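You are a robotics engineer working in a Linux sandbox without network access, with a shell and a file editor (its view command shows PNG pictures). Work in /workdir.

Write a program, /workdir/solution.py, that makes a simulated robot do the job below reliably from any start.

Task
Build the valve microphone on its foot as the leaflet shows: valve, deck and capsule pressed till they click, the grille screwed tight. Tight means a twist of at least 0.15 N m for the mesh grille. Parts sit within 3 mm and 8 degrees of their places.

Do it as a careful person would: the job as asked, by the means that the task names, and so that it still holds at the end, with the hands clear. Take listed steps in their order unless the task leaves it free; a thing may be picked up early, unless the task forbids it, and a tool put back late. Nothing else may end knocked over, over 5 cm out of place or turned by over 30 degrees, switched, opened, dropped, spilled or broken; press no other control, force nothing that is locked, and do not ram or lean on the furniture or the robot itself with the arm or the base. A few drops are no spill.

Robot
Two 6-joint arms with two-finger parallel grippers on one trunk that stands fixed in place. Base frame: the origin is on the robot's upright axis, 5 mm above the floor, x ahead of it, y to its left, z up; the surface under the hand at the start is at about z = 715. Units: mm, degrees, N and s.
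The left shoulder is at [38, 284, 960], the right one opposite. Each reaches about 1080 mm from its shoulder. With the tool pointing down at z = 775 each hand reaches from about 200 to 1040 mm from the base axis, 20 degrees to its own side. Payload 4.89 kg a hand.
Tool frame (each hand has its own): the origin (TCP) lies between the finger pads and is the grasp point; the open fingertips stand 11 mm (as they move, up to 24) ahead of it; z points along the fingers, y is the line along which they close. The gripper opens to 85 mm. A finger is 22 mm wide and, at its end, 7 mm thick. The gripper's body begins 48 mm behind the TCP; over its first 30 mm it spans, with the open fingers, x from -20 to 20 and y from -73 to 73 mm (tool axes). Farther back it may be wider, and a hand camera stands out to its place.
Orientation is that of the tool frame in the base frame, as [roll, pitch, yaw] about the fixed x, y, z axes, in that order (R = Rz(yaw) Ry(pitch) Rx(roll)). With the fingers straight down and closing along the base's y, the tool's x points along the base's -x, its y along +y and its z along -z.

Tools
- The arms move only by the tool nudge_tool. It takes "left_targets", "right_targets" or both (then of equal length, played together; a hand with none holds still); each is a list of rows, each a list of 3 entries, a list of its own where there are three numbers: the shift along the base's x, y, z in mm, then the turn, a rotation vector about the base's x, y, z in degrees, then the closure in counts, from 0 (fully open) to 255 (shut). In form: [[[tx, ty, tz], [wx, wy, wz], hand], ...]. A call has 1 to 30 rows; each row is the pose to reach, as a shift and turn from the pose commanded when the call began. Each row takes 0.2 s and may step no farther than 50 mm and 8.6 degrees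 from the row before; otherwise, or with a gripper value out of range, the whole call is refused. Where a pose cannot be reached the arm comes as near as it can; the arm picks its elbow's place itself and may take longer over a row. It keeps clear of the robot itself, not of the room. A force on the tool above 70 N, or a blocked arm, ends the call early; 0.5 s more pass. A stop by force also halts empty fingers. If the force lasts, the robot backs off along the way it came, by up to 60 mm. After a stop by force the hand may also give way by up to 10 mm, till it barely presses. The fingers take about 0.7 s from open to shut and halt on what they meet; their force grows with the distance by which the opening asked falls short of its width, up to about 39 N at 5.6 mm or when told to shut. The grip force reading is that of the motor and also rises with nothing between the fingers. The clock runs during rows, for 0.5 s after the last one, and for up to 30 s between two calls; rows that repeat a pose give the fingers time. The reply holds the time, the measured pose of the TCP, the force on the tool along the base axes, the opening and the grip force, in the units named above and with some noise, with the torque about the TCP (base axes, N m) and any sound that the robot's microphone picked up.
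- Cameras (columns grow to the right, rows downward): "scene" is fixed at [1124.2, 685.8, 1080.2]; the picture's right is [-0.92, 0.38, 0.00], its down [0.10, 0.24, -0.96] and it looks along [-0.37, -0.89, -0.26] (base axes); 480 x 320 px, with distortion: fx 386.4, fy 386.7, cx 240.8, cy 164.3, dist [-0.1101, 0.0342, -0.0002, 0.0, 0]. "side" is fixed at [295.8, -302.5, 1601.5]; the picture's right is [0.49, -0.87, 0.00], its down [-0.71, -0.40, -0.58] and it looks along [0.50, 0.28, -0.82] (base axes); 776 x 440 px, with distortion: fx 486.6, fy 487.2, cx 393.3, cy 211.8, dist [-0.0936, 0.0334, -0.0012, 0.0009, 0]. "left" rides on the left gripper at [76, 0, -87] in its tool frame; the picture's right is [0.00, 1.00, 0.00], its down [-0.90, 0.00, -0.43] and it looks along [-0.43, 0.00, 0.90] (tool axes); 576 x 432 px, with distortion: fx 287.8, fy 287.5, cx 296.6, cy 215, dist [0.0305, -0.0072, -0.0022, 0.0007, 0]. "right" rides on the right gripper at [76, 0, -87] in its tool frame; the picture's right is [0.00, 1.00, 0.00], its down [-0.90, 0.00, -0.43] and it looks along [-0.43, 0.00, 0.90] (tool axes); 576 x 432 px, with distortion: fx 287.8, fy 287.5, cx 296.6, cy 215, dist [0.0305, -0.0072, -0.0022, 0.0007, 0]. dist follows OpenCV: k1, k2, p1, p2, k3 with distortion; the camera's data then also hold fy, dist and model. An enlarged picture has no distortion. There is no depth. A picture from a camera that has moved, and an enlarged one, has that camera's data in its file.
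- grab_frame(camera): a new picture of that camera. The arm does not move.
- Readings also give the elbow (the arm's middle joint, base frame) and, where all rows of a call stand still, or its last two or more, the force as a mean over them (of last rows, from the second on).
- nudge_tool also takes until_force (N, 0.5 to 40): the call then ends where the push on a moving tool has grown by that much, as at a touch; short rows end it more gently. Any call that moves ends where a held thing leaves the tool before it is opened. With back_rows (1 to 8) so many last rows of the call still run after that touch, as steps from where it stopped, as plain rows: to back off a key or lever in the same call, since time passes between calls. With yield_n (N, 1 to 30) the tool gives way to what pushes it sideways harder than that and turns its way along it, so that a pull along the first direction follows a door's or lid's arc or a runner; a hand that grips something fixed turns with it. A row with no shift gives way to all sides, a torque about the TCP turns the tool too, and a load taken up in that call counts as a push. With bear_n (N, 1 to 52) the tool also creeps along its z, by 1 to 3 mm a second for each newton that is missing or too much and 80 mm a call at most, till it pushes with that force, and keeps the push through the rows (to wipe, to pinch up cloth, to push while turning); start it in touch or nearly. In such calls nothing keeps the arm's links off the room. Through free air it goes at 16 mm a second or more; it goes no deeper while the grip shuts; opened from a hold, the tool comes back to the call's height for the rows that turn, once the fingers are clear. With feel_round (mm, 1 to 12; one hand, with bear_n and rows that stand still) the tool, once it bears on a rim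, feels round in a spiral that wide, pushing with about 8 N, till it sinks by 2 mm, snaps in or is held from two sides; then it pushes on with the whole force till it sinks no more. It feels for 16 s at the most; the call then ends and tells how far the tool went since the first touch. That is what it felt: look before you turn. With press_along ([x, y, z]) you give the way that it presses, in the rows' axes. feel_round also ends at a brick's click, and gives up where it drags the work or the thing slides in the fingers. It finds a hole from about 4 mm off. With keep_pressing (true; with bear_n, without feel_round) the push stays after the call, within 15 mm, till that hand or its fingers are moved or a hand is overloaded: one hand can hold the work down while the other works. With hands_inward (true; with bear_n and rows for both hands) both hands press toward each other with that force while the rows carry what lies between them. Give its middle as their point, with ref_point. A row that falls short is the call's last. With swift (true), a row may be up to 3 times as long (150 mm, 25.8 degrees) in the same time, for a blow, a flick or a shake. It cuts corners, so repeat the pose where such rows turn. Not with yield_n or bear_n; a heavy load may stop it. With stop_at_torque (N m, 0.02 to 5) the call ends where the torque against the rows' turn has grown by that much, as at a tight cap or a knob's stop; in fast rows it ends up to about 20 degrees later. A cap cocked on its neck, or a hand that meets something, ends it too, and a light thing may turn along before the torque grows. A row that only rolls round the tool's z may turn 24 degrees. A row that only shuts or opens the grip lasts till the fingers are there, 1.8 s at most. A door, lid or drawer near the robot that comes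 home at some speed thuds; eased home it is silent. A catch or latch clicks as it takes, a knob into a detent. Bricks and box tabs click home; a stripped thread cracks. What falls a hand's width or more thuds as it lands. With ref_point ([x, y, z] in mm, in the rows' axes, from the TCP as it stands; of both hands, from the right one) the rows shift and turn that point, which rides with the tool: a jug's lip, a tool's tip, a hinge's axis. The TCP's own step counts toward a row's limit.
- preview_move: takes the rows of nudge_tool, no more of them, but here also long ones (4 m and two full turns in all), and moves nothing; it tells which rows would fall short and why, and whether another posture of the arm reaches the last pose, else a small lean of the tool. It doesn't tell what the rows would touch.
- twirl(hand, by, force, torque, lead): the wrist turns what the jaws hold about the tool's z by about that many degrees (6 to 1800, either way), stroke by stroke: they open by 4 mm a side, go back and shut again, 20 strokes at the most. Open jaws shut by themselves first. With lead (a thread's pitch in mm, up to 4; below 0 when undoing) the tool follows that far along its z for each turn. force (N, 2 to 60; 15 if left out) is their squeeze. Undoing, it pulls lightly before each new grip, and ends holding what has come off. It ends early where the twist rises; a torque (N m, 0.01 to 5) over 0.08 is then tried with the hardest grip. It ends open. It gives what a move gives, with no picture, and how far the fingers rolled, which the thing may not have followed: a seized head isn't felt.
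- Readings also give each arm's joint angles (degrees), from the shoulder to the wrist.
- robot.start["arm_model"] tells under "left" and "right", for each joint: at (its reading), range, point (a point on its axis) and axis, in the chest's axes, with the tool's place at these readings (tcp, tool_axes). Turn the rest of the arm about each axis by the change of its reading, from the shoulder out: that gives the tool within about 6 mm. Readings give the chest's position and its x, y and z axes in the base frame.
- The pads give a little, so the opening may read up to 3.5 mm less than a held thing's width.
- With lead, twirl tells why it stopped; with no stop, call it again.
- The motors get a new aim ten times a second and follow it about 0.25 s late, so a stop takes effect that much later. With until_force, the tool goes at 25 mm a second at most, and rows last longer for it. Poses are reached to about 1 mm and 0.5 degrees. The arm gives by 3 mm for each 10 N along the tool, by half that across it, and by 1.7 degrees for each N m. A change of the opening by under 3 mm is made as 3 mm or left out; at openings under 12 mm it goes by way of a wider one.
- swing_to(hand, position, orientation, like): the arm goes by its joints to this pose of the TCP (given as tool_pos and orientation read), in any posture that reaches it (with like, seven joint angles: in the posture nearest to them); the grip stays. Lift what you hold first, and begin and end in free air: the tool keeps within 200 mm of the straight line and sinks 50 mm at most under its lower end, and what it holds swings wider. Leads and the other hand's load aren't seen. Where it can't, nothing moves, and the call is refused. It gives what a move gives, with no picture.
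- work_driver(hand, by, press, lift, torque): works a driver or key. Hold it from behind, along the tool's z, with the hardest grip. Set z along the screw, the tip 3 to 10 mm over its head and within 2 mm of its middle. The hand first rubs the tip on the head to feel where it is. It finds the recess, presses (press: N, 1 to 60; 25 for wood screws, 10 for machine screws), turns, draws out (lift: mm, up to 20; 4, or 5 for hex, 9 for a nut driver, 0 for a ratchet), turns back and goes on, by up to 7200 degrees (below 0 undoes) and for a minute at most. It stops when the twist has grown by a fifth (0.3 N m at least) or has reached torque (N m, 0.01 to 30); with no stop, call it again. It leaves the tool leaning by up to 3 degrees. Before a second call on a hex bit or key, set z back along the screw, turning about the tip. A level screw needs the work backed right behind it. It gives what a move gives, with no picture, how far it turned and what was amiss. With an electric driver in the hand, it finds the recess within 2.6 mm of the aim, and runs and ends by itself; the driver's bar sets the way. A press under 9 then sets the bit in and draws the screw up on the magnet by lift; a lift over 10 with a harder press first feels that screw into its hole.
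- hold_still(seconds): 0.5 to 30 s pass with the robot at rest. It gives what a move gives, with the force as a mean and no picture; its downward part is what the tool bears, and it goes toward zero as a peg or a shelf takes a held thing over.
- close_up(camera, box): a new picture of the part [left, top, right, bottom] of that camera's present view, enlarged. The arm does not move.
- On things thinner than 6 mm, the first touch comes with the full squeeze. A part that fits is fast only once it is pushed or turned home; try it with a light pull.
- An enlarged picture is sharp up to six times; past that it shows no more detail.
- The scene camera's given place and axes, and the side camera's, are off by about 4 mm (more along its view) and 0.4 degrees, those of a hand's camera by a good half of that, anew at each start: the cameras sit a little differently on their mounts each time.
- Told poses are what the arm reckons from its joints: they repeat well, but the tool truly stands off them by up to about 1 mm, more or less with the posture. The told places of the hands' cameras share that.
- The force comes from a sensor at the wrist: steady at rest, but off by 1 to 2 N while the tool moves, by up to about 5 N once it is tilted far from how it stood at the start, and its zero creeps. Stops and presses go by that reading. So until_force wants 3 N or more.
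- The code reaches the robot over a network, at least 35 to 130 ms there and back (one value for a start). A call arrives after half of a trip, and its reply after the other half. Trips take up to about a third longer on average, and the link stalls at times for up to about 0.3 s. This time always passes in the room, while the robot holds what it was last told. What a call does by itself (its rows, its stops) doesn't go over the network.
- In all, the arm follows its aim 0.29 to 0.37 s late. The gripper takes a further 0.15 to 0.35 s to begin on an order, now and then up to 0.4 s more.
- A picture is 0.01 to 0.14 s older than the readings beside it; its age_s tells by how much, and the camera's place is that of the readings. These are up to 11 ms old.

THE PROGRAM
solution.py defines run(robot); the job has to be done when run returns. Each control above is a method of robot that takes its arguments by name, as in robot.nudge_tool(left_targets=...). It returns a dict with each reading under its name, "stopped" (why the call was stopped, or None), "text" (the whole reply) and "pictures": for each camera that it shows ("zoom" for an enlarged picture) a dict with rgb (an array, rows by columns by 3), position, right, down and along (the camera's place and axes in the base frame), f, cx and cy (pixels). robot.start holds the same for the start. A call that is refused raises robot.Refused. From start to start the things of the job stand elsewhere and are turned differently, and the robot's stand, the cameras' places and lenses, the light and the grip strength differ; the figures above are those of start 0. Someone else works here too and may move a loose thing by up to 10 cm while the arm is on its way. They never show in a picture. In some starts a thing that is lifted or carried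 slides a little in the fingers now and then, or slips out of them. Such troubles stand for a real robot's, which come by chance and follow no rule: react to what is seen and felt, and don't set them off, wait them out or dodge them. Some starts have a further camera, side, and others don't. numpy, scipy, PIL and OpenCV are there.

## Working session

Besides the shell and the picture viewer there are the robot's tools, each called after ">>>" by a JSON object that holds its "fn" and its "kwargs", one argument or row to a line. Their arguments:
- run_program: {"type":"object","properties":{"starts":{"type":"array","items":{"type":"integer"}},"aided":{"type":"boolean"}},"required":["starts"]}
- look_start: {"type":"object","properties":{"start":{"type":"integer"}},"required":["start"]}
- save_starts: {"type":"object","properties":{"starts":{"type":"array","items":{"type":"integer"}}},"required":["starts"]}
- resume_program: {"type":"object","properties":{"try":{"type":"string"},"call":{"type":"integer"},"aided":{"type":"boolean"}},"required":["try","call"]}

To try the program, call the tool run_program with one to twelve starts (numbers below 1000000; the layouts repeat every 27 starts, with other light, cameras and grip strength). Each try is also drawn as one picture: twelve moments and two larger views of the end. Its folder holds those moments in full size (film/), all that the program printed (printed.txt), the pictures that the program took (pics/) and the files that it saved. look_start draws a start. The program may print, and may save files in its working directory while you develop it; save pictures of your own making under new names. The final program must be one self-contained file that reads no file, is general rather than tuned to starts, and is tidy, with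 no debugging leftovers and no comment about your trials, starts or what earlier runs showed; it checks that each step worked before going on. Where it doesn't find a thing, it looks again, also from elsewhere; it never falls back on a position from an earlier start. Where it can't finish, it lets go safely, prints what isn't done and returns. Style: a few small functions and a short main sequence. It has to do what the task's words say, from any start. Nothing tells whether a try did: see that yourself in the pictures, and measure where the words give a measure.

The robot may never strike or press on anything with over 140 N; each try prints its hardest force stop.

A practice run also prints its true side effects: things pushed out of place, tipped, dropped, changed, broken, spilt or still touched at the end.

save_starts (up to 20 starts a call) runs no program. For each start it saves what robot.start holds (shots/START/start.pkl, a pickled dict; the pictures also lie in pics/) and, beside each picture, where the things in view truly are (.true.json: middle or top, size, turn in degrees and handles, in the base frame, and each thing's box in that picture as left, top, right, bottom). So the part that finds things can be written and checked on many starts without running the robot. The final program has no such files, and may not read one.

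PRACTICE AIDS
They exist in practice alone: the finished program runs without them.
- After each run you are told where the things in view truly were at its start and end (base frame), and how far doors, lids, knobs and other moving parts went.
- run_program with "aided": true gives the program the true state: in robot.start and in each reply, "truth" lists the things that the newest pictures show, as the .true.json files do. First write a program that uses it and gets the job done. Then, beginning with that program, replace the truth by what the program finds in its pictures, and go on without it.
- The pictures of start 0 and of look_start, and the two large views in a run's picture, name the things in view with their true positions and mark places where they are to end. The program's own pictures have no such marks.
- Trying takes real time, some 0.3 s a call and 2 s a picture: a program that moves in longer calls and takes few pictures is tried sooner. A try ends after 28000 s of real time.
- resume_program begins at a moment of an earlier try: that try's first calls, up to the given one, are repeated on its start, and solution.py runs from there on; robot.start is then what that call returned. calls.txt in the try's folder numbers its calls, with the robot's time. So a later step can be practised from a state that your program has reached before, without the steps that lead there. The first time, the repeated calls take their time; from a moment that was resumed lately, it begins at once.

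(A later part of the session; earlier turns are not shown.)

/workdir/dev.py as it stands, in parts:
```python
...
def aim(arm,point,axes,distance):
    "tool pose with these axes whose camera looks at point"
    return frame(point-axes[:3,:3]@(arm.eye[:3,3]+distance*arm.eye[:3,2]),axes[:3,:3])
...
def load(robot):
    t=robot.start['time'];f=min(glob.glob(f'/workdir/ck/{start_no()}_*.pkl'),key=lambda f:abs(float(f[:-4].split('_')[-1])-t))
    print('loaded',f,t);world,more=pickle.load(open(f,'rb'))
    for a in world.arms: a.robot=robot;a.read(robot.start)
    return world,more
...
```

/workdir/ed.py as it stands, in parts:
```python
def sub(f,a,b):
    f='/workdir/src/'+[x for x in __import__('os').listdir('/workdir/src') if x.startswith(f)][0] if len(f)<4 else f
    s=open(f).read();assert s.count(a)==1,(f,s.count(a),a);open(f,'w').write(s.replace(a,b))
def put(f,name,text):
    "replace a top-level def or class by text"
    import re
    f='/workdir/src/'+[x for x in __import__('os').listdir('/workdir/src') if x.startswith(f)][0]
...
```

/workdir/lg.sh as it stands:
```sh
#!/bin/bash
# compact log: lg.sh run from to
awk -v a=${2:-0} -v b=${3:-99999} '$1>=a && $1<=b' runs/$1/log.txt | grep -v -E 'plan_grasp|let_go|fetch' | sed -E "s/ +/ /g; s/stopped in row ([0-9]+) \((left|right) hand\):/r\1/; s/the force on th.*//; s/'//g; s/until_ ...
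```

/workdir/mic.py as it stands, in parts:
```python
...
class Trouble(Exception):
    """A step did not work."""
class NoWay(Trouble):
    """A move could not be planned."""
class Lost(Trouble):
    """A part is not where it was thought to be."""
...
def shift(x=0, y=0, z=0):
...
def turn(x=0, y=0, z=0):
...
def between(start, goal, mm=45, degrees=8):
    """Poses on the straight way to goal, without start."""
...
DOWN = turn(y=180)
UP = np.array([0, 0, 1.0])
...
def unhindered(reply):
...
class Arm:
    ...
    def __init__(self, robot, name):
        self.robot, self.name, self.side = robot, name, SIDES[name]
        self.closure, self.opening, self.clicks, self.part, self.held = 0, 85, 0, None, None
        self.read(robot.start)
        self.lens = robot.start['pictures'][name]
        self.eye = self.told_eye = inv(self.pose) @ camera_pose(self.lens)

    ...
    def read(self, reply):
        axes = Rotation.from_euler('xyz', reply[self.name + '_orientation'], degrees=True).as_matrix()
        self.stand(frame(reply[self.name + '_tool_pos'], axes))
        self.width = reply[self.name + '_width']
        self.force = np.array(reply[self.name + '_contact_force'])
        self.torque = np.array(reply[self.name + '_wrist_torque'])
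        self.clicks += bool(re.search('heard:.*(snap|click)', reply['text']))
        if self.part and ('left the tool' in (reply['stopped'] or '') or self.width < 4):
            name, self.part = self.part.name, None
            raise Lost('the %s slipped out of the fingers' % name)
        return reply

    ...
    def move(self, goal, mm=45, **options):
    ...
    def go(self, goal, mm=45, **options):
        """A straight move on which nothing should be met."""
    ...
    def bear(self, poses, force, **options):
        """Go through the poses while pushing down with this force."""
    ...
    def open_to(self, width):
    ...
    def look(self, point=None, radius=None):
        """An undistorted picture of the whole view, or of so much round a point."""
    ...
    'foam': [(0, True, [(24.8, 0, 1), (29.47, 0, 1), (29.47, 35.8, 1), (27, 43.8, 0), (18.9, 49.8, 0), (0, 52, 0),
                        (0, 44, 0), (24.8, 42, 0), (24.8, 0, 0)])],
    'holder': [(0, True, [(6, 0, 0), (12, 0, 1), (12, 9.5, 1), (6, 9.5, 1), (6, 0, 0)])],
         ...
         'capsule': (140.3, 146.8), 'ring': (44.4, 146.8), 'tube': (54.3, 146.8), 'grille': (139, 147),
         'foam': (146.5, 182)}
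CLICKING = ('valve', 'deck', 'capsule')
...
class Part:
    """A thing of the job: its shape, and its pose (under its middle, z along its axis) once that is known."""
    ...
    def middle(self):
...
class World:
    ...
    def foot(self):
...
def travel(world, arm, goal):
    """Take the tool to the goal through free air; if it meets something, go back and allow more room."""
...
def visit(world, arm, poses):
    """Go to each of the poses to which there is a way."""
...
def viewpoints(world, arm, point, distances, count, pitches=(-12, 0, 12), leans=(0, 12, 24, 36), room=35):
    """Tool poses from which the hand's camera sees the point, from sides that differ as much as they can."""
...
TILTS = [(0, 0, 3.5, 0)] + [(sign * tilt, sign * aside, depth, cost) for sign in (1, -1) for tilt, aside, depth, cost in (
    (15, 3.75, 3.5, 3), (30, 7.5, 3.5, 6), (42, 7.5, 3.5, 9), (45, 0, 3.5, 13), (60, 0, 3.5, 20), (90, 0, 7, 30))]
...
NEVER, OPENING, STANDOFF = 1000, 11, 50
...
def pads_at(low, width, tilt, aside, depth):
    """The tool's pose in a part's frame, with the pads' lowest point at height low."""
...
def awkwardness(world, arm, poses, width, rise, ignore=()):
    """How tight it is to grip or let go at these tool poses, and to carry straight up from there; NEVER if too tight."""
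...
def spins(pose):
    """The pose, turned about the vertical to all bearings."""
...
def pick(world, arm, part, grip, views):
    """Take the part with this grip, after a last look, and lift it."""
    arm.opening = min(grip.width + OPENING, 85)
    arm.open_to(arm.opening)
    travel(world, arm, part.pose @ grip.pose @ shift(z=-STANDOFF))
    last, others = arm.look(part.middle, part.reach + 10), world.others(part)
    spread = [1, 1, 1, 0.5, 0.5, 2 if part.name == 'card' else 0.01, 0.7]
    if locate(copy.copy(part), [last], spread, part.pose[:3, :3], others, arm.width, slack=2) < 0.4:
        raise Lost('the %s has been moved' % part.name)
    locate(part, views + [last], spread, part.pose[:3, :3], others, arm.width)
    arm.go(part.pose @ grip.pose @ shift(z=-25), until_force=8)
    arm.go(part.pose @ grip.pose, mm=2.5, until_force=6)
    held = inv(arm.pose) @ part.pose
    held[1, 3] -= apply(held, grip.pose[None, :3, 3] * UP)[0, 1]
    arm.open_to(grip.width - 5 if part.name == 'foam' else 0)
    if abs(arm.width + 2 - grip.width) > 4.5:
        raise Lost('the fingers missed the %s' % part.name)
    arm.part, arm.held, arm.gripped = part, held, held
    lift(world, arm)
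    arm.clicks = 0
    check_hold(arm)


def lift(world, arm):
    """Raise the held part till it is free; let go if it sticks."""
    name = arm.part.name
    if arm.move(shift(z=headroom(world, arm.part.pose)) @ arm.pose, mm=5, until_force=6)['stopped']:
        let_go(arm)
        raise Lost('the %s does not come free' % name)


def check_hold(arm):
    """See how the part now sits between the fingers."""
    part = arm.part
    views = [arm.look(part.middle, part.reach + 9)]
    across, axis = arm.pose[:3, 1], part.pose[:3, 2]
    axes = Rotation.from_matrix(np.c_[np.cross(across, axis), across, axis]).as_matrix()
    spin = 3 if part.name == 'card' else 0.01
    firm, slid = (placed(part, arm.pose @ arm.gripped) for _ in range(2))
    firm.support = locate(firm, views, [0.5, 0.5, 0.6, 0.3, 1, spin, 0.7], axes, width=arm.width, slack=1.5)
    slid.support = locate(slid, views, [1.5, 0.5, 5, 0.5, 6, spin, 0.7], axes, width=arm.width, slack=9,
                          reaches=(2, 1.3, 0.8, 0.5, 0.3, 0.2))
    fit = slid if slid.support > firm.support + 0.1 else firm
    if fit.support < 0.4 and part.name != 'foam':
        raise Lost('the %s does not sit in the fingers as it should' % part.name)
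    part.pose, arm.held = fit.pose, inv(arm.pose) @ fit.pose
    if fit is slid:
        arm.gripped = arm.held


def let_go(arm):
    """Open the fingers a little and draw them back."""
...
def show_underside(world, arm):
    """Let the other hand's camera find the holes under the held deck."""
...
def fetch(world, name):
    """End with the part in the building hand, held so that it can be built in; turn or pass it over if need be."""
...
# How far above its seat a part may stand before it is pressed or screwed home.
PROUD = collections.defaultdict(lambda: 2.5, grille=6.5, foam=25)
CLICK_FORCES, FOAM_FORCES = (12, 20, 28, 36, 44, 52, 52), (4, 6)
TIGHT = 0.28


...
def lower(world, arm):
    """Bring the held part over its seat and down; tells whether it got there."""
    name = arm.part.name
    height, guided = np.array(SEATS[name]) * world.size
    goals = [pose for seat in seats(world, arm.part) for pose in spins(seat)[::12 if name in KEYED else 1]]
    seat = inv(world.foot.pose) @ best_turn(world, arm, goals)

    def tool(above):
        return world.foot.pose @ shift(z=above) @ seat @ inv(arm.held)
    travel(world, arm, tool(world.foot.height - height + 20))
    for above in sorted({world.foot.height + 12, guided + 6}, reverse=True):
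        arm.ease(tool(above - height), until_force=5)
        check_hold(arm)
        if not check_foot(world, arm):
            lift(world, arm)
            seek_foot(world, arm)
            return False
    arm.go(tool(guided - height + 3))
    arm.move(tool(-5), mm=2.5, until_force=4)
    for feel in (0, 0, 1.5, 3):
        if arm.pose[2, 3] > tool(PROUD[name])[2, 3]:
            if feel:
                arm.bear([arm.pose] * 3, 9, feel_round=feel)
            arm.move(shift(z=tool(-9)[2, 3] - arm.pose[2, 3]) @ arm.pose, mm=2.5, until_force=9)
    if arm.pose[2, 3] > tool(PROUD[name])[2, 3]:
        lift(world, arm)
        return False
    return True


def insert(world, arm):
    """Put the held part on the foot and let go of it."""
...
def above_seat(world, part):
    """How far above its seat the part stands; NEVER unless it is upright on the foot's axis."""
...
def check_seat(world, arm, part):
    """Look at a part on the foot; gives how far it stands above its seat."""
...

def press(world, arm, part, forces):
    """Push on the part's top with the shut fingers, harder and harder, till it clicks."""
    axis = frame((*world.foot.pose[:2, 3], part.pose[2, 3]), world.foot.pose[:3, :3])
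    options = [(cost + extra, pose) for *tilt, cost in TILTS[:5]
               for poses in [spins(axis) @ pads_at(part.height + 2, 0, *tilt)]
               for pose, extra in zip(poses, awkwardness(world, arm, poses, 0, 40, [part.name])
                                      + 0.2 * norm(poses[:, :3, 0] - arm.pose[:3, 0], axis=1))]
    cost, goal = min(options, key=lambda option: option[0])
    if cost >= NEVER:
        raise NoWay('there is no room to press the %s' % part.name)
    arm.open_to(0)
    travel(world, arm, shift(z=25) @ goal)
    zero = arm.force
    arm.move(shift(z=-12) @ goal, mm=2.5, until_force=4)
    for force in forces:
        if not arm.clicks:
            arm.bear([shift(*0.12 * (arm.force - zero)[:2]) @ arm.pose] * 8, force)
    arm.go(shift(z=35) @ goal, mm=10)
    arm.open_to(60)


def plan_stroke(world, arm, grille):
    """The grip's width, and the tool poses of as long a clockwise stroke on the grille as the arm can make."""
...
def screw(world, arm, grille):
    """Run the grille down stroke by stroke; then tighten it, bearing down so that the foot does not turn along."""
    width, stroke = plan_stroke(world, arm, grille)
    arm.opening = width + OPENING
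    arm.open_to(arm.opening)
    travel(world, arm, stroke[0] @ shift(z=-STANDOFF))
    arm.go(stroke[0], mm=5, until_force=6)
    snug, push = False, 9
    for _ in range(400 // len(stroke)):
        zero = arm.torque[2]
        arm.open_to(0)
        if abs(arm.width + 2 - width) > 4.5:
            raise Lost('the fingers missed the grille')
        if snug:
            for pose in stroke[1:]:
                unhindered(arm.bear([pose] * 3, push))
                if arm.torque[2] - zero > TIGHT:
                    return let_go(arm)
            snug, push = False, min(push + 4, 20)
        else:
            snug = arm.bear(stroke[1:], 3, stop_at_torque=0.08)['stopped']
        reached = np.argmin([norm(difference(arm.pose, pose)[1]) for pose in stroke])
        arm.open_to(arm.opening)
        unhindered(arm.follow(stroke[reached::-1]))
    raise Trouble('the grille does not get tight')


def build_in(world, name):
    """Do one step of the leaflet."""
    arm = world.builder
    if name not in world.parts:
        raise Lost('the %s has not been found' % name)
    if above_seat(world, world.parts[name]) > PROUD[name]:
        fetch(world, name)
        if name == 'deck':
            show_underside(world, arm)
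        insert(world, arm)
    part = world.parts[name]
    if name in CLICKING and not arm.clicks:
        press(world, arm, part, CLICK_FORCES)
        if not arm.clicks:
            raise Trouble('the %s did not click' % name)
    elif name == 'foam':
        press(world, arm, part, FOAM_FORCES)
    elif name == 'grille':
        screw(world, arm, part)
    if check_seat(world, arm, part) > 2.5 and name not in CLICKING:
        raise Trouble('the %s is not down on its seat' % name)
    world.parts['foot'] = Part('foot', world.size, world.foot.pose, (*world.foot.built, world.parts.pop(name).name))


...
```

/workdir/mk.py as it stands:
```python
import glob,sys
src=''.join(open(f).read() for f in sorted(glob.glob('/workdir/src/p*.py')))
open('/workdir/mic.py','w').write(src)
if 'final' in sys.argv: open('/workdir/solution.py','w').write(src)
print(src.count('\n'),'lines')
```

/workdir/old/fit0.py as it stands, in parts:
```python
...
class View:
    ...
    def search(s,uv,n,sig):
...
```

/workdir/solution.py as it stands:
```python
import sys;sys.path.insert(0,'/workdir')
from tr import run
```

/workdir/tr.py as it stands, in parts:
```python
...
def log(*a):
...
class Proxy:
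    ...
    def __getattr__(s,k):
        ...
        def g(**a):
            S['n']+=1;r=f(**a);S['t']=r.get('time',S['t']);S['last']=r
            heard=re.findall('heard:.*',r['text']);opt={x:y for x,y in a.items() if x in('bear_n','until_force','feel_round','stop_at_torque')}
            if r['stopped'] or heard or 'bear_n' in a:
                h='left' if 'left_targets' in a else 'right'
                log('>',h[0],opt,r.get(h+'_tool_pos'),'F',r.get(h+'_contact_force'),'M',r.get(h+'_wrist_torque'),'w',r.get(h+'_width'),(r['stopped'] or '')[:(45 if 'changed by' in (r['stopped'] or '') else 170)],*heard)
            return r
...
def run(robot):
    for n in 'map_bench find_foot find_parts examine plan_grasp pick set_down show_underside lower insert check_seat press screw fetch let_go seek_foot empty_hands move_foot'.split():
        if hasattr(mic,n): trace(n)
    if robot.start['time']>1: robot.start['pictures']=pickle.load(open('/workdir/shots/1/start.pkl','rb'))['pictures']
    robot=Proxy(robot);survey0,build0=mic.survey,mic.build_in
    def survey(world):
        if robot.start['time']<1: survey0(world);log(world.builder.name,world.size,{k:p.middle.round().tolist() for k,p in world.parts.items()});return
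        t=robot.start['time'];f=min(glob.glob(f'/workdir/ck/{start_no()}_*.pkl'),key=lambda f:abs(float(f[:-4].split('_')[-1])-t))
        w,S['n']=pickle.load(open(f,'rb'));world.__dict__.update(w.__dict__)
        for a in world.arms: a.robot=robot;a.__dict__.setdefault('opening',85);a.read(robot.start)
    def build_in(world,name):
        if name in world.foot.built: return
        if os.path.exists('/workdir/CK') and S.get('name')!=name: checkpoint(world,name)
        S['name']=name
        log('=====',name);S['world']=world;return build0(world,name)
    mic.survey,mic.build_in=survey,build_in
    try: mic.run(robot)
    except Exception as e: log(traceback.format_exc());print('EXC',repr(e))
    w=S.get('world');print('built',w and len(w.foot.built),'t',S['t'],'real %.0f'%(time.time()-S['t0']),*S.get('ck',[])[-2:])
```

```bash
cd /workdir && grep -l "pop" runs/0*/printed.txt; cut -c1-200 runs/015_start15/printed.txt | tail -42; sed -n 1,200p runs/015_start15/solution.py | tail -40
```

```text
   slow 1114 134.71 [ 0.49 -0.09]: t=370.9 z=888.00 F=[-2.7  0.4 13.2] M=[-0.07  0.11  0.03] w=46.4  []
   slow 1120 134.70 [0.4 0. ]: t=372.4 z=888.00 F=[-1.2 -1.4 12.9] M=[-0.02  0.06  0.01] w=46.4  []
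   slow 1125 134.70 [ 0.55 -0.05]: t=373.9 z=888.00 F=[-3.5  0.4 15.5] M=[-0.04  0.12  0.03] w=46.4  []
   slow 1131 134.71 [0.5  0.01]: t=375.4 z=888.00 F=[-3.4  0.2 14. ] M=[-0.06  0.05  0.05] w=46.4  []
   slow 1137 134.60 [0.36 0.  ]: t=376.8 z=887.90 F=[-4.5 -1.1 15.5] M=[-0.05  0.    0.09] w=46.4  []
   slow 1143 134.60 [0.49 0.09]: t=378.3 z=887.90 F=[-3.7 -1.9 13.2] M=[-0.06  0.    0.17] w=46.4  []
   slow 1149 134.50 [0.54 0.14]: t=379.8 z=887.80 F=[-4.9 -0.7 15.8] M=[-0.13 -0.07  0.21] w=46.4  []
   slow 1155 134.50 [0.53 0.08]: t=381.2 z=887.80 F=[-1.5 -2.2 15.4] M=[-0.01 -0.05  0.24] w=46.4  []
   slow 1161 133.47 [0.57 0.31]: t=382.7 z=886.80 F=[-3.7 -0.9 13.7] M=[-0.12  0.03  0.37] w=46.0  []
   slow 1167 131.72 [0.51 0.33]: t=384.2 z=885.10 F=[-3.5 -1.6 13.8] M=[0.03 0.   0.2 ] w=45.6  []
   slow 1173 130.58 [0.86 0.68]: t=385.7 z=884.00 F=[-1.6 -1.2 13.6] M=[-0.18 -0.15  0.46] w=44.8  []
   slow 1178 129.87 [1.69 1.54]: t=387.1 z=883.30 F=[-1.   1.2 14.4] M=[-0.07 -0.26  0.68] w=45.2  []
   slow 1184 129.77 [1.9  1.46]: t=388.6 z=883.20 F=[ 1.   0.6 14.4] M=[-0.19 -0.21  0.71] w=45.2  []
   slow 1190 129.67 [2.14 1.54]: t=390.1 z=883.10 F=[ 0.7  0.  15. ] M=[-0.09 -0.28  0.72] w=45.2  []
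   slow 1196 130.08 [2.83 1.23]: t=391.6 z=883.50 F=[ 0.6  0.9 16.1] M=[-0.22 -0.21  0.74] w=45.2  []
   slow 1202 129.87 [2.5  0.97]: t=393.0 z=883.30 F=[ 2.6 -1.5 13.8] M=[-0.18 -0.24  0.67] w=45.2  []
   slow 1208 129.77 [2.53 1.21]: t=394.5 z=883.20 F=[ 0.1  0.1 16.7] M=[-0.18 -0.09  0.72] w=45.2  []
   slow 1214 129.67 [2.5  1.18]: t=396.0 z=883.10 F=[ 0.9 -1.7 14.6] M=[-0.23 -0.04  0.7 ] w=45.2  []
   slow 1220 129.36 [2.49 1.35]: t=397.5 z=882.80 F=[ 1.1 -1.5 15.4] M=[-0.27 -0.07  0.7 ] w=45.6  []
   slow 1226 129.26 [2.3  1.19]: t=398.9 z=882.70 F=[ 0.8 -1.4 14.9] M=[-0.3  -0.04  0.73] w=45.6  []
   slow 1232 129.17 [2.02 1.47]: t=400.4 z=882.60 F=[ 0.7 -0.1 15.1] M=[-0.22 -0.01  0.71] w=45.6  []
   slow 1238 128.96 [2.27 1.58]: t=401.9 z=882.40 F=[ 1.3  0.3 14.6] M=[-0.26 -0.05  0.7 ] w=45.6  []
   slow 1244 128.85 [1.86 1.36]: t=403.4 z=882.30 F=[ 1.3 -2.2 14.6] M=[-0.2   0.02  0.7 ] w=45.6  []
   slow 1250 128.56 [1.97 1.52]: t=404.9 z=882.00 F=[ 1.2  0.1 15.7] M=[-0.25  0.06  0.72] w=45.6  []
   slow 1256 127.73 [2.02 2.06]: t=406.3 z=881.20 F=[-1.5 -0.1 13.2] M=[-0.21 -0.1   0.5 ] w=46.0  []
   slow 1262 126.19 [1.61 2.71]: t=407.8 z=879.70 F=[-1.4  0.2 13.5] M=[-0.16  0.    0.43] w=46.4  []
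   slow 1269 124.34 [1.91 3.06]: t=409.3 z=877.90 F=[-0.4  1.9 14.2] M=[-0.01  0.16  0.28] w=46.0  []
   slow 1275 123.00 [1.9  3.44]: t=410.8 z=876.60 F=[-1.2  2.5 14.4] M=[-0.05  0.01  0.15] w=45.2  []
   slow 1280 122.89 [2.51 2.86]: t=412.2 z=876.50 F=[ 1.1  0.5 16. ] M=[-0.16 -0.15  0.57] w=44.8  []
   slow 1286 122.59 [2.48 2.83]: t=413.7 z=876.20 F=[ 0.3 -0.5 14.2] M=[-0.11 -0.06  0.69] w=44.8  []
   slow 1292 122.60 [2.7  2.58]: t=415.2 z=876.20 F=[ 0.2  0.  14.6] M=[-0.05 -0.12  0.71] w=44.8  []
   slow 1298 122.60 [2.67 2.67]: t=416.6 z=876.20 F=[ 0.5  0.6 14.9] M=[-0.1  -0.27  0.72] w=44.8  []
   slow 1304 122.62 [3.33 2.98]: t=418.1 z=876.20 F=[ 0.1 -0.3 14.2] M=[ 0.   -0.37  0.7 ] w=44.8  []
   slow 1310 122.94 [4.1  3.03]: t=419.6 z=876.50 F=[ 0.3  1.  14. ] M=[-0.2  -0.37  0.69] w=44.8  []
   slow 1316 123.04 [4.24 2.81]: t=421.1 z=876.60 F=[ 2.9 -0.2 15.8] M=[-0.02 -0.31  0.74] w=44.8  []
   slow 1322 123.14 [4.35 2.55]: t=422.5 z=876.70 F=[ 0.1  1.  15.7] M=[-0.21 -0.39  0.73] w=44.8  []
   slow 1328 123.25 [4.52 2.31]: t=424.0 z=876.80 F=[ 2.8 -1.3 15.4] M=[-0.21 -0.46  0.68] w=44.8  []
   slow 1333 123.45 [4.49 2.63]: t=425.5 z=877.00 F=[ 2.5  0.7 15.3] M=[-0.22 -0.47  0.72] w=44.8  []
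   slow 1340 123.56 [4.45 2.42]: t=427.0 z=877.10 F=[-0.5  1.  16.4] M=[-0.48 -0.38  0.66] w=44.8  []
   slow 1346 123.77 [4.34 2.43]: t=428.5 z=877.30 F=[ 0.3  1.3 15.8] M=[-0.52 -0.32  0.67] w=44.8  []
   slow 1351 123.89 [4.47 2.61]: t=429.9 z=877.40 F=[ 3.4 -1.1 16.2] M=[-0.22 -0.33  0.7 ] w=44.8  []
   slow 1358 124.09 [4.47 2.42]: t=431.4 z=877.60 F=[ 0.4 -0.6 15.3] M=[-0.42 -0.35  0.64] w=44.8  []
import sys
sys.path.insert(0,'/workdir')
from ex3 import run
```

```bash
cd /workdir && grep -h "heard" runs/0*/log.txt | cut -c1-200; grep -h "heard" runs/0*/printed.txt | cut -c1-200;  ./lg.sh 026_start3 545 600 | tail -8
```

```text
 218  309.1   > l {'bear_n': 28} [766.8, 23.5, 885.2] F [-0.3, -0.5, 28.3] M [0.04, 0.0, 0.01] w 0.0  heard: snap
 256  382.0   > l {'bear_n': 12} [766.2, 23.8, 913.9] F [-1.7, 1.8, 13.2] M [-0.02, 0.17, 0.01] w 0.0  heard: snap
 294  442.8   > l {'bear_n': 44} [766.1, 23.6, 926.1] F [-9.5, 5.4, 43.9] M [0.2, 0.42, -0.01] w 0.0  heard: snap
 217  319.0   > l {'bear_n': 44} [864.2, 233.7, 862.7] F [0.4, 0.6, 43.1] M [-0.11, 0.02, -0.02] w 0.0  heard: snap
 382  607.7    > l {'until_force': 4} [767.3, 24.4, 921.1] F [0.1, 0.5, 1.1] M [-0.1, -0.02, 0.03] w 49.5 stopped in row 6 (left hand): the force on th heard: pop
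 383  609.0    > l {} [767.3, 24.5, 921.1] F [0.0, 0.4, 0.6] M [-0.07, -0.01, 0.03] w 61.5  heard: snap
 417  724.8   > l {'bear_n': 9} [766.4, 24.5, 921.7] F [1.3, -1.1, 9.7] M [-0.04, 0.18, 0.79] w 49.2  heard: pop
 418  726.5    > l {} [766.4, 24.5, 921.7] F [0.3, 0.6, 0.8] M [-0.08, 0.03, 0.0] w 62.0  heard: snap
   push 73.65 [0.58 0.15]: t=100.7 z=835.90 F=[-1.2  0.4 11.4] M=[0.09 0.08 0.02] w=17.2 stopped=None ["left joints allow a turn about the tool's z of: [220.0, -120.0]", 'heard: snap']
   push 129.03 [ 0.01 -0.06]: t=140.7 z=887.80 F=[0.7 2.6 9.8] M=[ 0.    0.03 -0.03] w=40.3 stopped=None ["left joints allow a turn about the tool's z of: [170.0, -170.0]", 'heard: snap']
   bear 73.61 [ 0.78 -0.22]: t=110.7 z=836.20 F=[-1.2  0.3 15.7] M=[ 0.06  0.06 -0.03] w=17.2  ['heard: snap']
   bear 129.26 [ 0.34 -0.04]: t=149.2 z=888.20 F=[ 0.9 -0.2 15. ] M=[ 0.05  0.3  -0.01] w=40.3  ['heard: snap']
   bear 74.41 [ 2.52 -0.14]: t=123.7 z=876.70 F=[ 1.   0.1 21.2] M=[-0.02  0.08  0.  ] w=0.0  ['heard: snap']
   bear 128.28 [ 0.52 -1.11]: t=161.4 z=887.70 F=[-7.1 -0.6 37.8] M=[ 0.    0.28 -0.01] w=0.0  ['heard: snap']
 547 916.1 > l {uf: 4} [767.0,24.1,973.6] F [-0.2,0.0,0.8] M [0.01,-0.01,0.0] w 0.0 r15 the force on t
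 548 918.4 > l {bear_n: 4} [766.7,24.1,972.0] F [-0.2,0.2,2.9] M [-0.03,0.0,0.01] w 0.0 
 549 920.7 > l {bear_n: 6} [766.7,24.3,970.7] F [-0.4,0.3,4.6] M [-0.02,-0.01,0.0] w 0.0 
 551 924.0 check_seat left foam
 552 924.0 fit#35 check_seat foam 1 0.88 [0.16 -0.06 -0.06] [0.02 0.01 -0.] sw -0.17
 552 924.0 = 6.69
 552 924.0 empty_hands
```

```bash
cd /workdir && python3 mont.py a 3 420 runs/026_start3/dbg/014* runs/026_start3/dbg/015* runs/026_start3/dbg/021* runs/026_start3/dbg/022* runs/026_start3/dbg/028* runs/026_start3/dbg/029*; ls v | tail -3
```

```text
a.png
b.png
c.pngTraceback (most recent call last):
  File "/workdir/mont.py", line 15, in <module>
    mont(sys.argv[4:],sys.argv[1],int(sys.argv[2]),int(sys.argv[3]) or None)
    ~~~~^^^^^^^^^^^^^^^^^^^^^^^^^^^^^^^^^^^^^^^^^^^^^^^^^^^^^^^^^^^^^^^^^^^^
  File "/workdir/mont.py", line 13, in mont
    cv2.imwrite(out,M)
    ~~~~~~~~~~~^^^^^^^
cv2.error: OpenCV(4.12.0) /io/opencv/modules/imgcodecs/src/loadsave.cpp:1051: error: (-2:Unspecified error) could not find a writer for the specified extension in function 'imwrite_'
```

```bash
cd /workdir && python3 mont.py v/a.png 3 420 runs/026_start3/dbg/014* runs/026_start3/dbg/015* runs/026_start3/dbg/021* runs/026_start3/dbg/022* runs/026_start3/dbg/028* runs/026_start3/dbg/029*; python3 - <<'EOF'
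import json,glob
for f in glob.glob('/workdir/shots/3/pics/*.true.json'):
    d=json.load(open(f))
    for t in d['things']:
        if 'foam' in t['name'] or 'grille' in t['name']: print(t)
    print([k for k in d if k!='things']);break
EOF
ls pics v o1 o2 | head -60
```

```text
{'name': 'foam windscreen', 'centre': [664.0, -79.0, 764.0], 'size': [62.0, 62.0, 54.0], 'yaw': 154.0, 'tilt': 0, 'foot_top_z': [737.0, 792.0], 'box': [378, 215, 397, 238]}
{'name': 'mesh grille', 'centre': [509.0, 50.0, 751.0], 'size': [50.0, 50.0, 52.0], 'yaw': 100.0, 'tilt': 0, 'foot_top_z': [725.0, 777.0], 'box': [441, 219, 457, 240]}
['time_s']
o1
o2

pics:

v:
a.png
b.png
c.png
```

View /workdir/v/a.png

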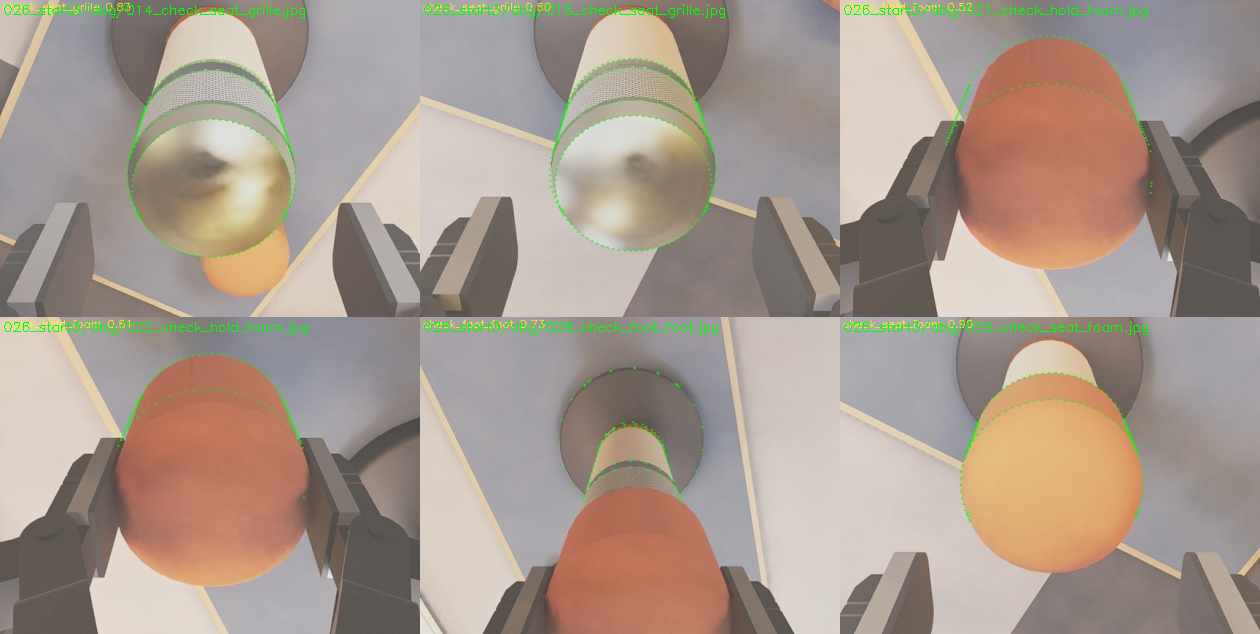

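```bash
cd /workdir && ls runs/002_start0/pics runs/003_start0/pics runs/005_start0/pics runs/006_start3/pics | grep -v json | tr '\n' ' '; python3 mont.py v/a.png 6 220 $(ls runs/002_start0/pics/*.png runs/003_start0/pics/*.png | head -30)
```

```text
runs/002_start0/pics: 001_zoom.png 002_zoom.png 003_zoom.png 004_zoom.png ls: cannot access 'runs/003_start0/pics': No such file or directory
ls: cannot access 'runs/005_start0/pics': No such file or directory
ls: cannot access 'runs/006_start3/pics': No such file or directory
ls: cannot access 'runs/003_start0/pics/*.png': No such file or directory
```

View /workdir/v/a.png

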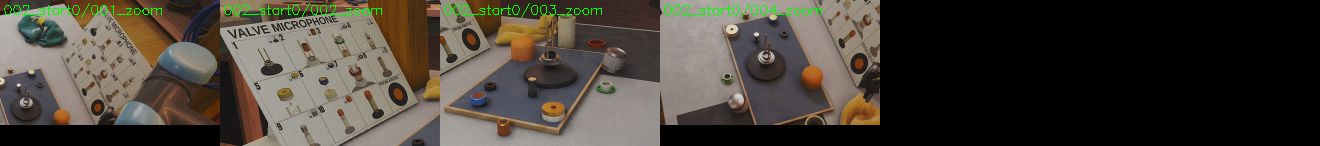

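```bash
cd /workdir && ls runs/003_start0 runs/005_start0 runs/006_start3 | tr '\n' ' '; cat runs/006_start3/solution.py | head -40
```

```text
runs/003_start0: calls.txt film.png printed.txt solution.py  runs/005_start0: calls.txt film.png printed.txt solution.py  runs/006_start3: calls.txt film.png printed.txt solution.py import sys,os,time,pickle
sys.path.insert(0,'/workdir')
from kin0 import *
def tip(w): return 11+np.sqrt(57.15**2-(w/2-4.9)**2)-43.04
def cnt(w): return int(np.clip((85-w)/85*230,0,255))
def frame(z,x):
    z=np.array(z,float);z/=np.linalg.norm(z);x=np.array(x,float);x-=z*(x@z);x/=np.linalg.norm(x)
    return np.stack([x,np.cross(z,x),z],1)
def run(robot):
    b=B(robot);out=[]
    T={t['name'].split()[-1]:t for t in robot.start['truth']}
    b.move('left',[560,250,1100],tool(-90,5))
    for n,depth,yaw in [('capsule',9,20),('can',10,20),('tube',25,20),('grille',35,20),('foam',35,20),('ring',7,20)]:
        t=T[n if n!='foam' else 'windscreen'];c=np.array(t['centre']);d=t['size'][0];top=t['foot_top_z'][1]
        g=np.array([c[0],c[1],top-depth+tip(d)])
        b.move('right',[g[0]-60,g[1],950],tool(yaw),g=cnt(d+16))
        b.move('right',[g[0],g[1],880],tool(yaw))
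        b.move('right',g,tool(yaw),step=25);b.move('right',g,tool(yaw))
        w0=b.s['right_width']
        r=b.move('right',g=255 if n!='foam' else cnt(d-8))
        print(n,'open',cnt(d+16),w0,'held',r['right_width'],r['right_finger_force'],r['stopped'],r['right_contact_force'])
        b.move('right',[g[0],g[1],880]);b.move('right',[g[0]-60,g[1],950])
        H=np.array([560,-30,1000.]);R=tool(90,60)
        r=b.move('right',H,R);print(r['right_joint angles'],r['right_contact_force'],r['stopped'])
        P=H+R[:,2]*(g[2]-c[2])
        for k,RL in enumerate([tool(-90,5),tool(-90,68)]):
            pl=cam_pose(P,RL,260)
            print(' ik',ik('left',pl,RL))
            b.move('left',pl,RL)
            r=b.zoom('left',P,max(t['size'])*.7)
            out.append((n,k,b.pose('right'),r['pictures']['zoom'],[q for q in r['truth'] if q['name']==t['name']]))
        b.move('left',[560,250,1100],tool(-90,5))
        b.move('right',[g[0]-60,g[1],950],tool(yaw));b.move('right',[g[0],g[1],880],tool(yaw))
        b.move('right',g+[0,0,15],step=25);b.move('right',g,step=3)
        b.move('right',g=cnt(d+16));b.move('right',[g[0],g[1],880]);b.move('right',[g[0]-60,g[1],950])
    pickle.dump(out,open('out.pkl','wb'))
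```

```bash
cd /workdir && cat > ex4.py <<'EOF'
from dev import *
def run(robot):
    w,_=pickle.load(open('/workdir/ck/3_729.4.pkl','rb'))
    for a in w.arms: a.robot=robot;a.read(robot.start)
    arm=w.builder;foam=w.parts['foam'];foam.pose=w.foot.pose@shift(z=153*w.size)
    def zoom(p,r,tag):
        v=arm.look(p,r);cv2.imwrite(tag+'.png',v.rgb[...,::-1])
    for f in (12,20,30):
        arm.clicks=0;press(w,arm,foam,(f,));print(f,check_seat(w,arm,foam),arm.clicks)
    arm.open_to(85)
    p=np.array([780,-300,790.])
    for pose in visit(w,arm,[aim(arm,p,turn(z=-85)@turn(y=-75)@DOWN,300)]):
        zoom(p,130,'a');zoom(p+(20,0,0),55,'b');zoom(p+(80,0,0),55,'c')
    p=w.foot.pose[:3,3]+UP*110
    for pose in visit(w,arm,[aim(arm,p,turn(z=-60)@turn(y=-80)@DOWN,400)]):
        zoom(p,130,'d')
EOF
echo "import sys;sys.path.insert(0,'/workdir')
from ex4 import run" > solution.py; ls ck
```

```text
3_158.8.pkl
3_213.7.pkl
3_255.7.pkl
3_313.6.pkl
3_386.5.pkl
3_447.3.pkl
3_517.9.pkl
3_566.5.pkl
3_568.0.pkl
3_729.4.pkl
5_155.8.pkl
5_195.5.pkl
5_261.6.pkl
5_324.1.pkl
```

>>> {"fn": "resume_program", "kwargs": {
  "try": "026_start3",
  "call": 480
}}

```text
start 3: the program ran to its end; ended at 843 s after 22 calls; force stops 0; side effects: none; picture: runs/027_start3/film.png
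truly, at the start (base frame, mm): transformer can middle [679.0, -178.0, 737.0], turned -49.0 degrees; round circuit card middle [740.0, 140.0, 738.0], turned 80.0 degrees; trim ring middle [591.0, 90.0, 743.0], turned -126.0 degrees; body tube middle [506.0, -44.0, 769.0], turned 90.0 degrees; foam windscreen middle [664.0, -79.0, 764.0], turned 154.0 degrees; miniature valve middle [874.0, 36.0, 761.0], turned -174.0 degrees; capsule deck middle [945.0, 78.0, 747.0], turned 35.0 degrees; microphone capsule middle [888.0, -99.0, 748.0], turned -89.0 degrees; mesh grille middle [509.0, 50.0, 751.0], turned 100.0 degrees; coiled lead middle [423.0, -408.0, 1135.0], turned -84.0 degrees; yellow duster middle [468.0, -193.0, 743.0], its own corners [[375.0, -204.0, 726.0], [477.0, -178.0, 726.0], [571.0, -248.0, 726.0], [394.0, -267.0, 726.0]], 30% lying open; microphone foot middle [766.0, 24.0, 807.0], turned -174.0 degrees
truly, at the end (base frame, mm): trim ring middle [767.0, 24.0, 788.0], turned -150.0 degrees; body tube middle [767.0, 24.0, 837.0], turned 84.0 degrees; foam windscreen middle [767.0, 24.0, 923.0], turned 160.0 degrees; capsule deck middle [767.0, 24.0, 880.0], turned 0.0 degrees; microphone capsule middle [767.0, 24.0, 892.0], turned -52.0 degrees; mesh grille middle [767.0, 24.0, 907.0], turned -41.0 degrees; coiled lead middle [423.0, -408.0, 1135.0], turned -84.0 degrees; microphone foot middle [767.0, 24.0, 807.0], turned -179.0 degrees; microphone job board middle [769.0, -2.0, 731.0], turned -174.0 degrees; capsule holder middle [886.0, -67.0, 743.0], turned -174.0 degrees; microphone leaflet middle [852.0, -329.0, 858.0], turned -175.0 degrees; yellow duster middle [468.0, -193.0, 743.0], its own corners [[375.0, -204.0, 726.0], [477.0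, -178.0, 726.0], [571.0, -248.0, 726.0], [394.0, -267.0, 726.0]], 30% lying open
12 6.023892411449573 0
20 5.733569462406727 0
30 5.830610152981489 0
```

```bash
cd /workdir && python3 mont.py v/a.png 2 600 runs/027_start3/[abcd].png
```

```text
[ WARN:0@0.008] global loadsave.cpp:275 findDecoder imread_('runs/027_start3/[abcd].png'): can't open/read file: check file path/integrity
Traceback (most recent call last):
  File "/workdir/mont.py", line 15, in <module>
    mont(sys.argv[4:],sys.argv[1],int(sys.argv[2]),int(sys.argv[3]) or None)
    ~~~~^^^^^^^^^^^^^^^^^^^^^^^^^^^^^^^^^^^^^^^^^^^^^^^^^^^^^^^^^^^^^^^^^^^^
  File "/workdir/mont.py", line 4, in mont
    if w: ims=[cv2.resize(i,(w,int(i.shape[0]*w/i.shape[1])),interpolation=cv2.INTER_AREA if w<i.shape[1] else cv2.INTER_CUBIC) for i in ims]
                                   ^^^^^^^
AttributeError: 'NoneType' object has no attribute 'shape'
```

View /workdir/v/a.png

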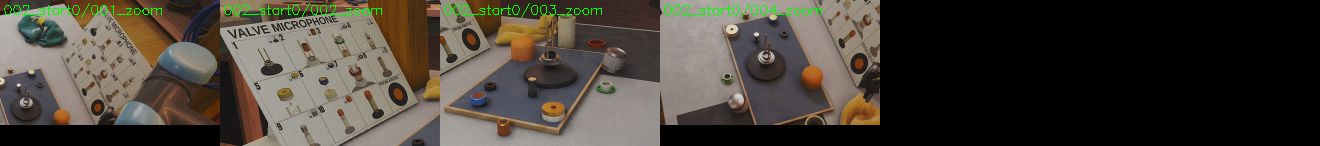

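```bash
cd /workdir && cat > ex4.py <<'EOF'
from dev import *
def run(robot):
    w,_=pickle.load(open('/workdir/ck/3_729.4.pkl','rb'))
    for a in w.arms: a.robot=robot;a.read(robot.start)
    arm=w.builder;foam=w.parts['foam'];foam.pose=w.foot.pose@shift(z=153*w.size)
    def zoom(p,r,tag):
        v=arm.look(p,r);cv2.imwrite(tag+'.png',v.rgb[...,::-1])
    arm.open_to(85)
    p=np.array([790,-305,790.])
    for pose in visit(w,arm,viewpoints(w,arm,p,(250,300,350),1,(46,55),(0,),25)):
        zoom(p,130,'a');zoom(p+(40,0,0),55,'b')
    p=w.foot.pose[:3,3]+UP*110
    for pose in visit(w,arm,viewpoints(w,arm,p,(400,450),1,(75,80),(0,),25)):
        zoom(p,130,'d')
EOF
```

```text
(no output)
```

>>> {"fn": "resume_program", "kwargs": {
  "try": "026_start3",
  "call": 480
}}

```text
start 3: the program ran to its end; ended at 818 s after 6 calls; force stops 0; side effects: none; picture: runs/028_start3/film.png
truly, at the start (base frame, mm): transformer can middle [679.0, -178.0, 737.0], turned -49.0 degrees; round circuit card middle [740.0, 140.0, 738.0], turned 80.0 degrees; trim ring middle [591.0, 90.0, 743.0], turned -126.0 degrees; body tube middle [506.0, -44.0, 769.0], turned 90.0 degrees; foam windscreen middle [664.0, -79.0, 764.0], turned 154.0 degrees; miniature valve middle [874.0, 36.0, 761.0], turned -174.0 degrees; capsule deck middle [945.0, 78.0, 747.0], turned 35.0 degrees; microphone capsule middle [888.0, -99.0, 748.0], turned -89.0 degrees; mesh grille middle [509.0, 50.0, 751.0], turned 100.0 degrees; coiled lead middle [423.0, -408.0, 1135.0], turned -84.0 degrees; yellow duster middle [468.0, -193.0, 743.0], its own corners [[375.0, -204.0, 726.0], [477.0, -178.0, 726.0], [571.0, -248.0, 726.0], [394.0, -267.0, 726.0]], 30% lying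 open; microphone foot middle [766.0, 24.0, 807.0], turned -174.0 degrees
truly, at the end (base frame, mm): trim ring middle [767.0, 24.0, 788.0], turned -150.0 degrees; body tube middle [767.0, 24.0, 837.0], turned 84.0 degrees; foam windscreen middle [767.0, 24.0, 923.0], turned 160.0 degrees; mesh grille middle [766.0, 25.0, 907.0], turned -41.0 degrees; coiled lead middle [423.0, -408.0, 1135.0], turned -84.0 degrees; microphone foot middle [767.0, 25.0, 807.0], turned -179.0 degrees; microphone job board middle [769.0, -2.0, 731.0], turned -174.0 degrees
```

```bash
cd /workdir && python3 mont.py v/a.png 2 600 runs/028_start3/[abd].png
```

```text
(no output)
```

View /workdir/v/a.png

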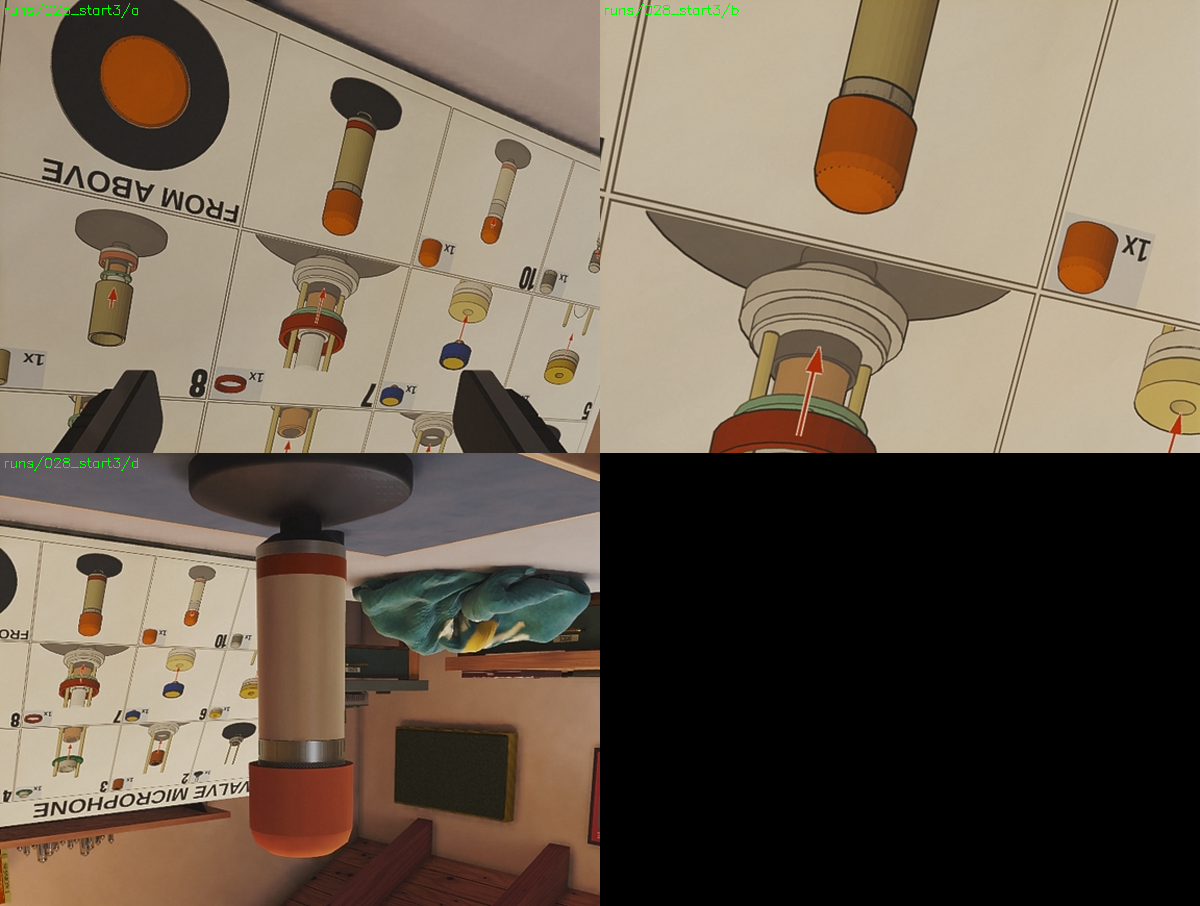

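```bash
cd /workdir && python3 - <<'EOF'
from ed import *
sub('p2',"(0, 44, 0), (24.8, 42, 0), (24.8, 0, 0)])],","(0, 36, 0), (24.8, 36, 0), (24.8, 0, 0)])],")
sub('p2',"'foam': (146.5, 182)}","'foam': (153, 189)}")
sub('p1',"self.closure, self.opening, self.clicks, self.part, self.held = 0, 85, 0, None, None","self.closure, self.opening, self.clicks_owed = 0, 85, 0\n        self.part = self.held = self.gripped = None")
sub('p1',"""        self.clicks += bool(re.search('heard:.*(snap|click)', reply['text']))
""","""        heard = ''.join(re.findall('heard:.*', reply['text']))
        self.clicks_owed += heard.count('pop') - heard.count('snap') - heard.count('click')
""")
sub('p9',"    arm.clicks = 0\n","    arm.clicks_owed = int(part.name in CLICKING)\n")
sub('p9','''let go if it sticks."""''','''let go if it holds fast."""''')
sub('p9',"""        let_go(arm)
        raise Lost('the %s does not come free' % name)""","""        let_go(arm)
        arm.clicks_owed = 0
        raise Lost('the %s does not come free' % name)""")
sub('p9','''    """See how the part now sits between the fingers."""
    part = arm.part
''','''    """See how the part now sits between the fingers, unless they squeeze it out of shape."""
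    part = arm.part
    if part.name == 'foam':
        return
''')
sub('p9',"if fit.support < 0.4 and part.name != 'foam':","if fit.support < 0.4:")
sub('p9',"grille=6.5, foam=25)","grille=6.5, foam=35)")
sub('p9',"(4, 6)\nTIGHT = 0.28","(7,)\nTIGHT = 0.32")
sub('p9',"arm.move(tool(-5), mm=2.5, until_force=4)","arm.move(tool(PROUD[name] - 7.5), mm=2.5, until_force=4)")
put('p9','press','''
def press(world, arm, part, forces):
    """Push on the top of what is built with the shut fingers, harder and harder, till it clicks."""
    top = max(thing.middle[2] + thing.height / 2 for thing in (part, world.foot)) - world.foot.pose[2, 3]
    options = [(cost + extra, pose) for *tilt, cost in TILTS[:5]
               for poses in [spins(world.foot.pose) @ pads_at(top + 2, 0, *tilt)]
               for pose, extra in zip(poses, awkwardness(world, arm, poses, 0, 40, [part.name])
                                      + 0.2 * norm(poses[:, :3, 0] - arm.pose[:3, 0], axis=1))]
    cost, goal = min(options, key=lambda option: option[0])
    if cost >= NEVER:
        raise NoWay('there is no room to press the %s' % part.name)
    arm.open_to(0)
    travel(world, arm, shift(z=25) @ goal)
    zero = arm.force
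    arm.move(shift(z=-12) @ goal, mm=2.5, until_force=4)
    for force in forces:
        arm.bear([shift(*0.12 * (arm.force - zero)[:2]) @ arm.pose] * 10, force)
        if arm.clicks_owed <= 0:
            break
    arm.go(shift(z=35) @ goal, mm=10)
    arm.open_to(60)
''')
sub('p9',"""            for pose in stroke[1:]:
                unhindered(arm.bear([pose] * 3, push))""","""            for pose in (pose for pair in zip(stroke, stroke[1:8]) for pose in between(*pair, degrees=3)):
                unhindered(arm.bear([pose] * 3, push))""")
put('p9','build_in','''
def build_in(world, name):
    """Do one step of the leaflet."""
    arm = world.builder
    if name not in world.parts:
        raise Lost('the %s has not been found' % name)
    if above_seat(world, world.parts[name]) > PROUD[name] or (name in CLICKING and arm.clicks_owed > 0):
        fetch(world, name)
        if name == 'deck':
            show_underside(world, arm)
        insert(world, arm)
    part = world.parts[name]
    if name == 'grille':
        screw(world, arm, part)
    if name == 'foam' or arm.clicks_owed > 0:
        press(world, arm, part, FOAM_FORCES if name == 'foam' else CLICK_FORCES)
    off = check_seat(world, arm, part)
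    if arm.clicks_owed > 0 if name in CLICKING else off > 2.5:
        raise Trouble('the %s did not go home' % name)
    world.parts['foot'] = Part('foot', world.size, world.foot.pose, (*world.foot.built, world.parts.pop(name).name))
''')
sub('/workdir/tr.py',"a.__dict__.setdefault('opening',85);","a.__dict__.setdefault('opening',85);a.__dict__.setdefault('clicks_owed',0);")
sub('/workdir/tr.py',"log('>',h[0],opt,","log('>',*heard,h[0],opt,")
sub('/workdir/tr.py',"else 170)],*heard)","else 170)])")
EOF
python3 mk.py; echo "import sys;sys.path.insert(0,'/workdir')
from tr import run" > solution.py; cp solution.py stub.py; rm -f ck/*
df -h /workdir | tail -1
```

```text
1573 lines
/dev/vda        252G  3.9G   78G   5% /
```

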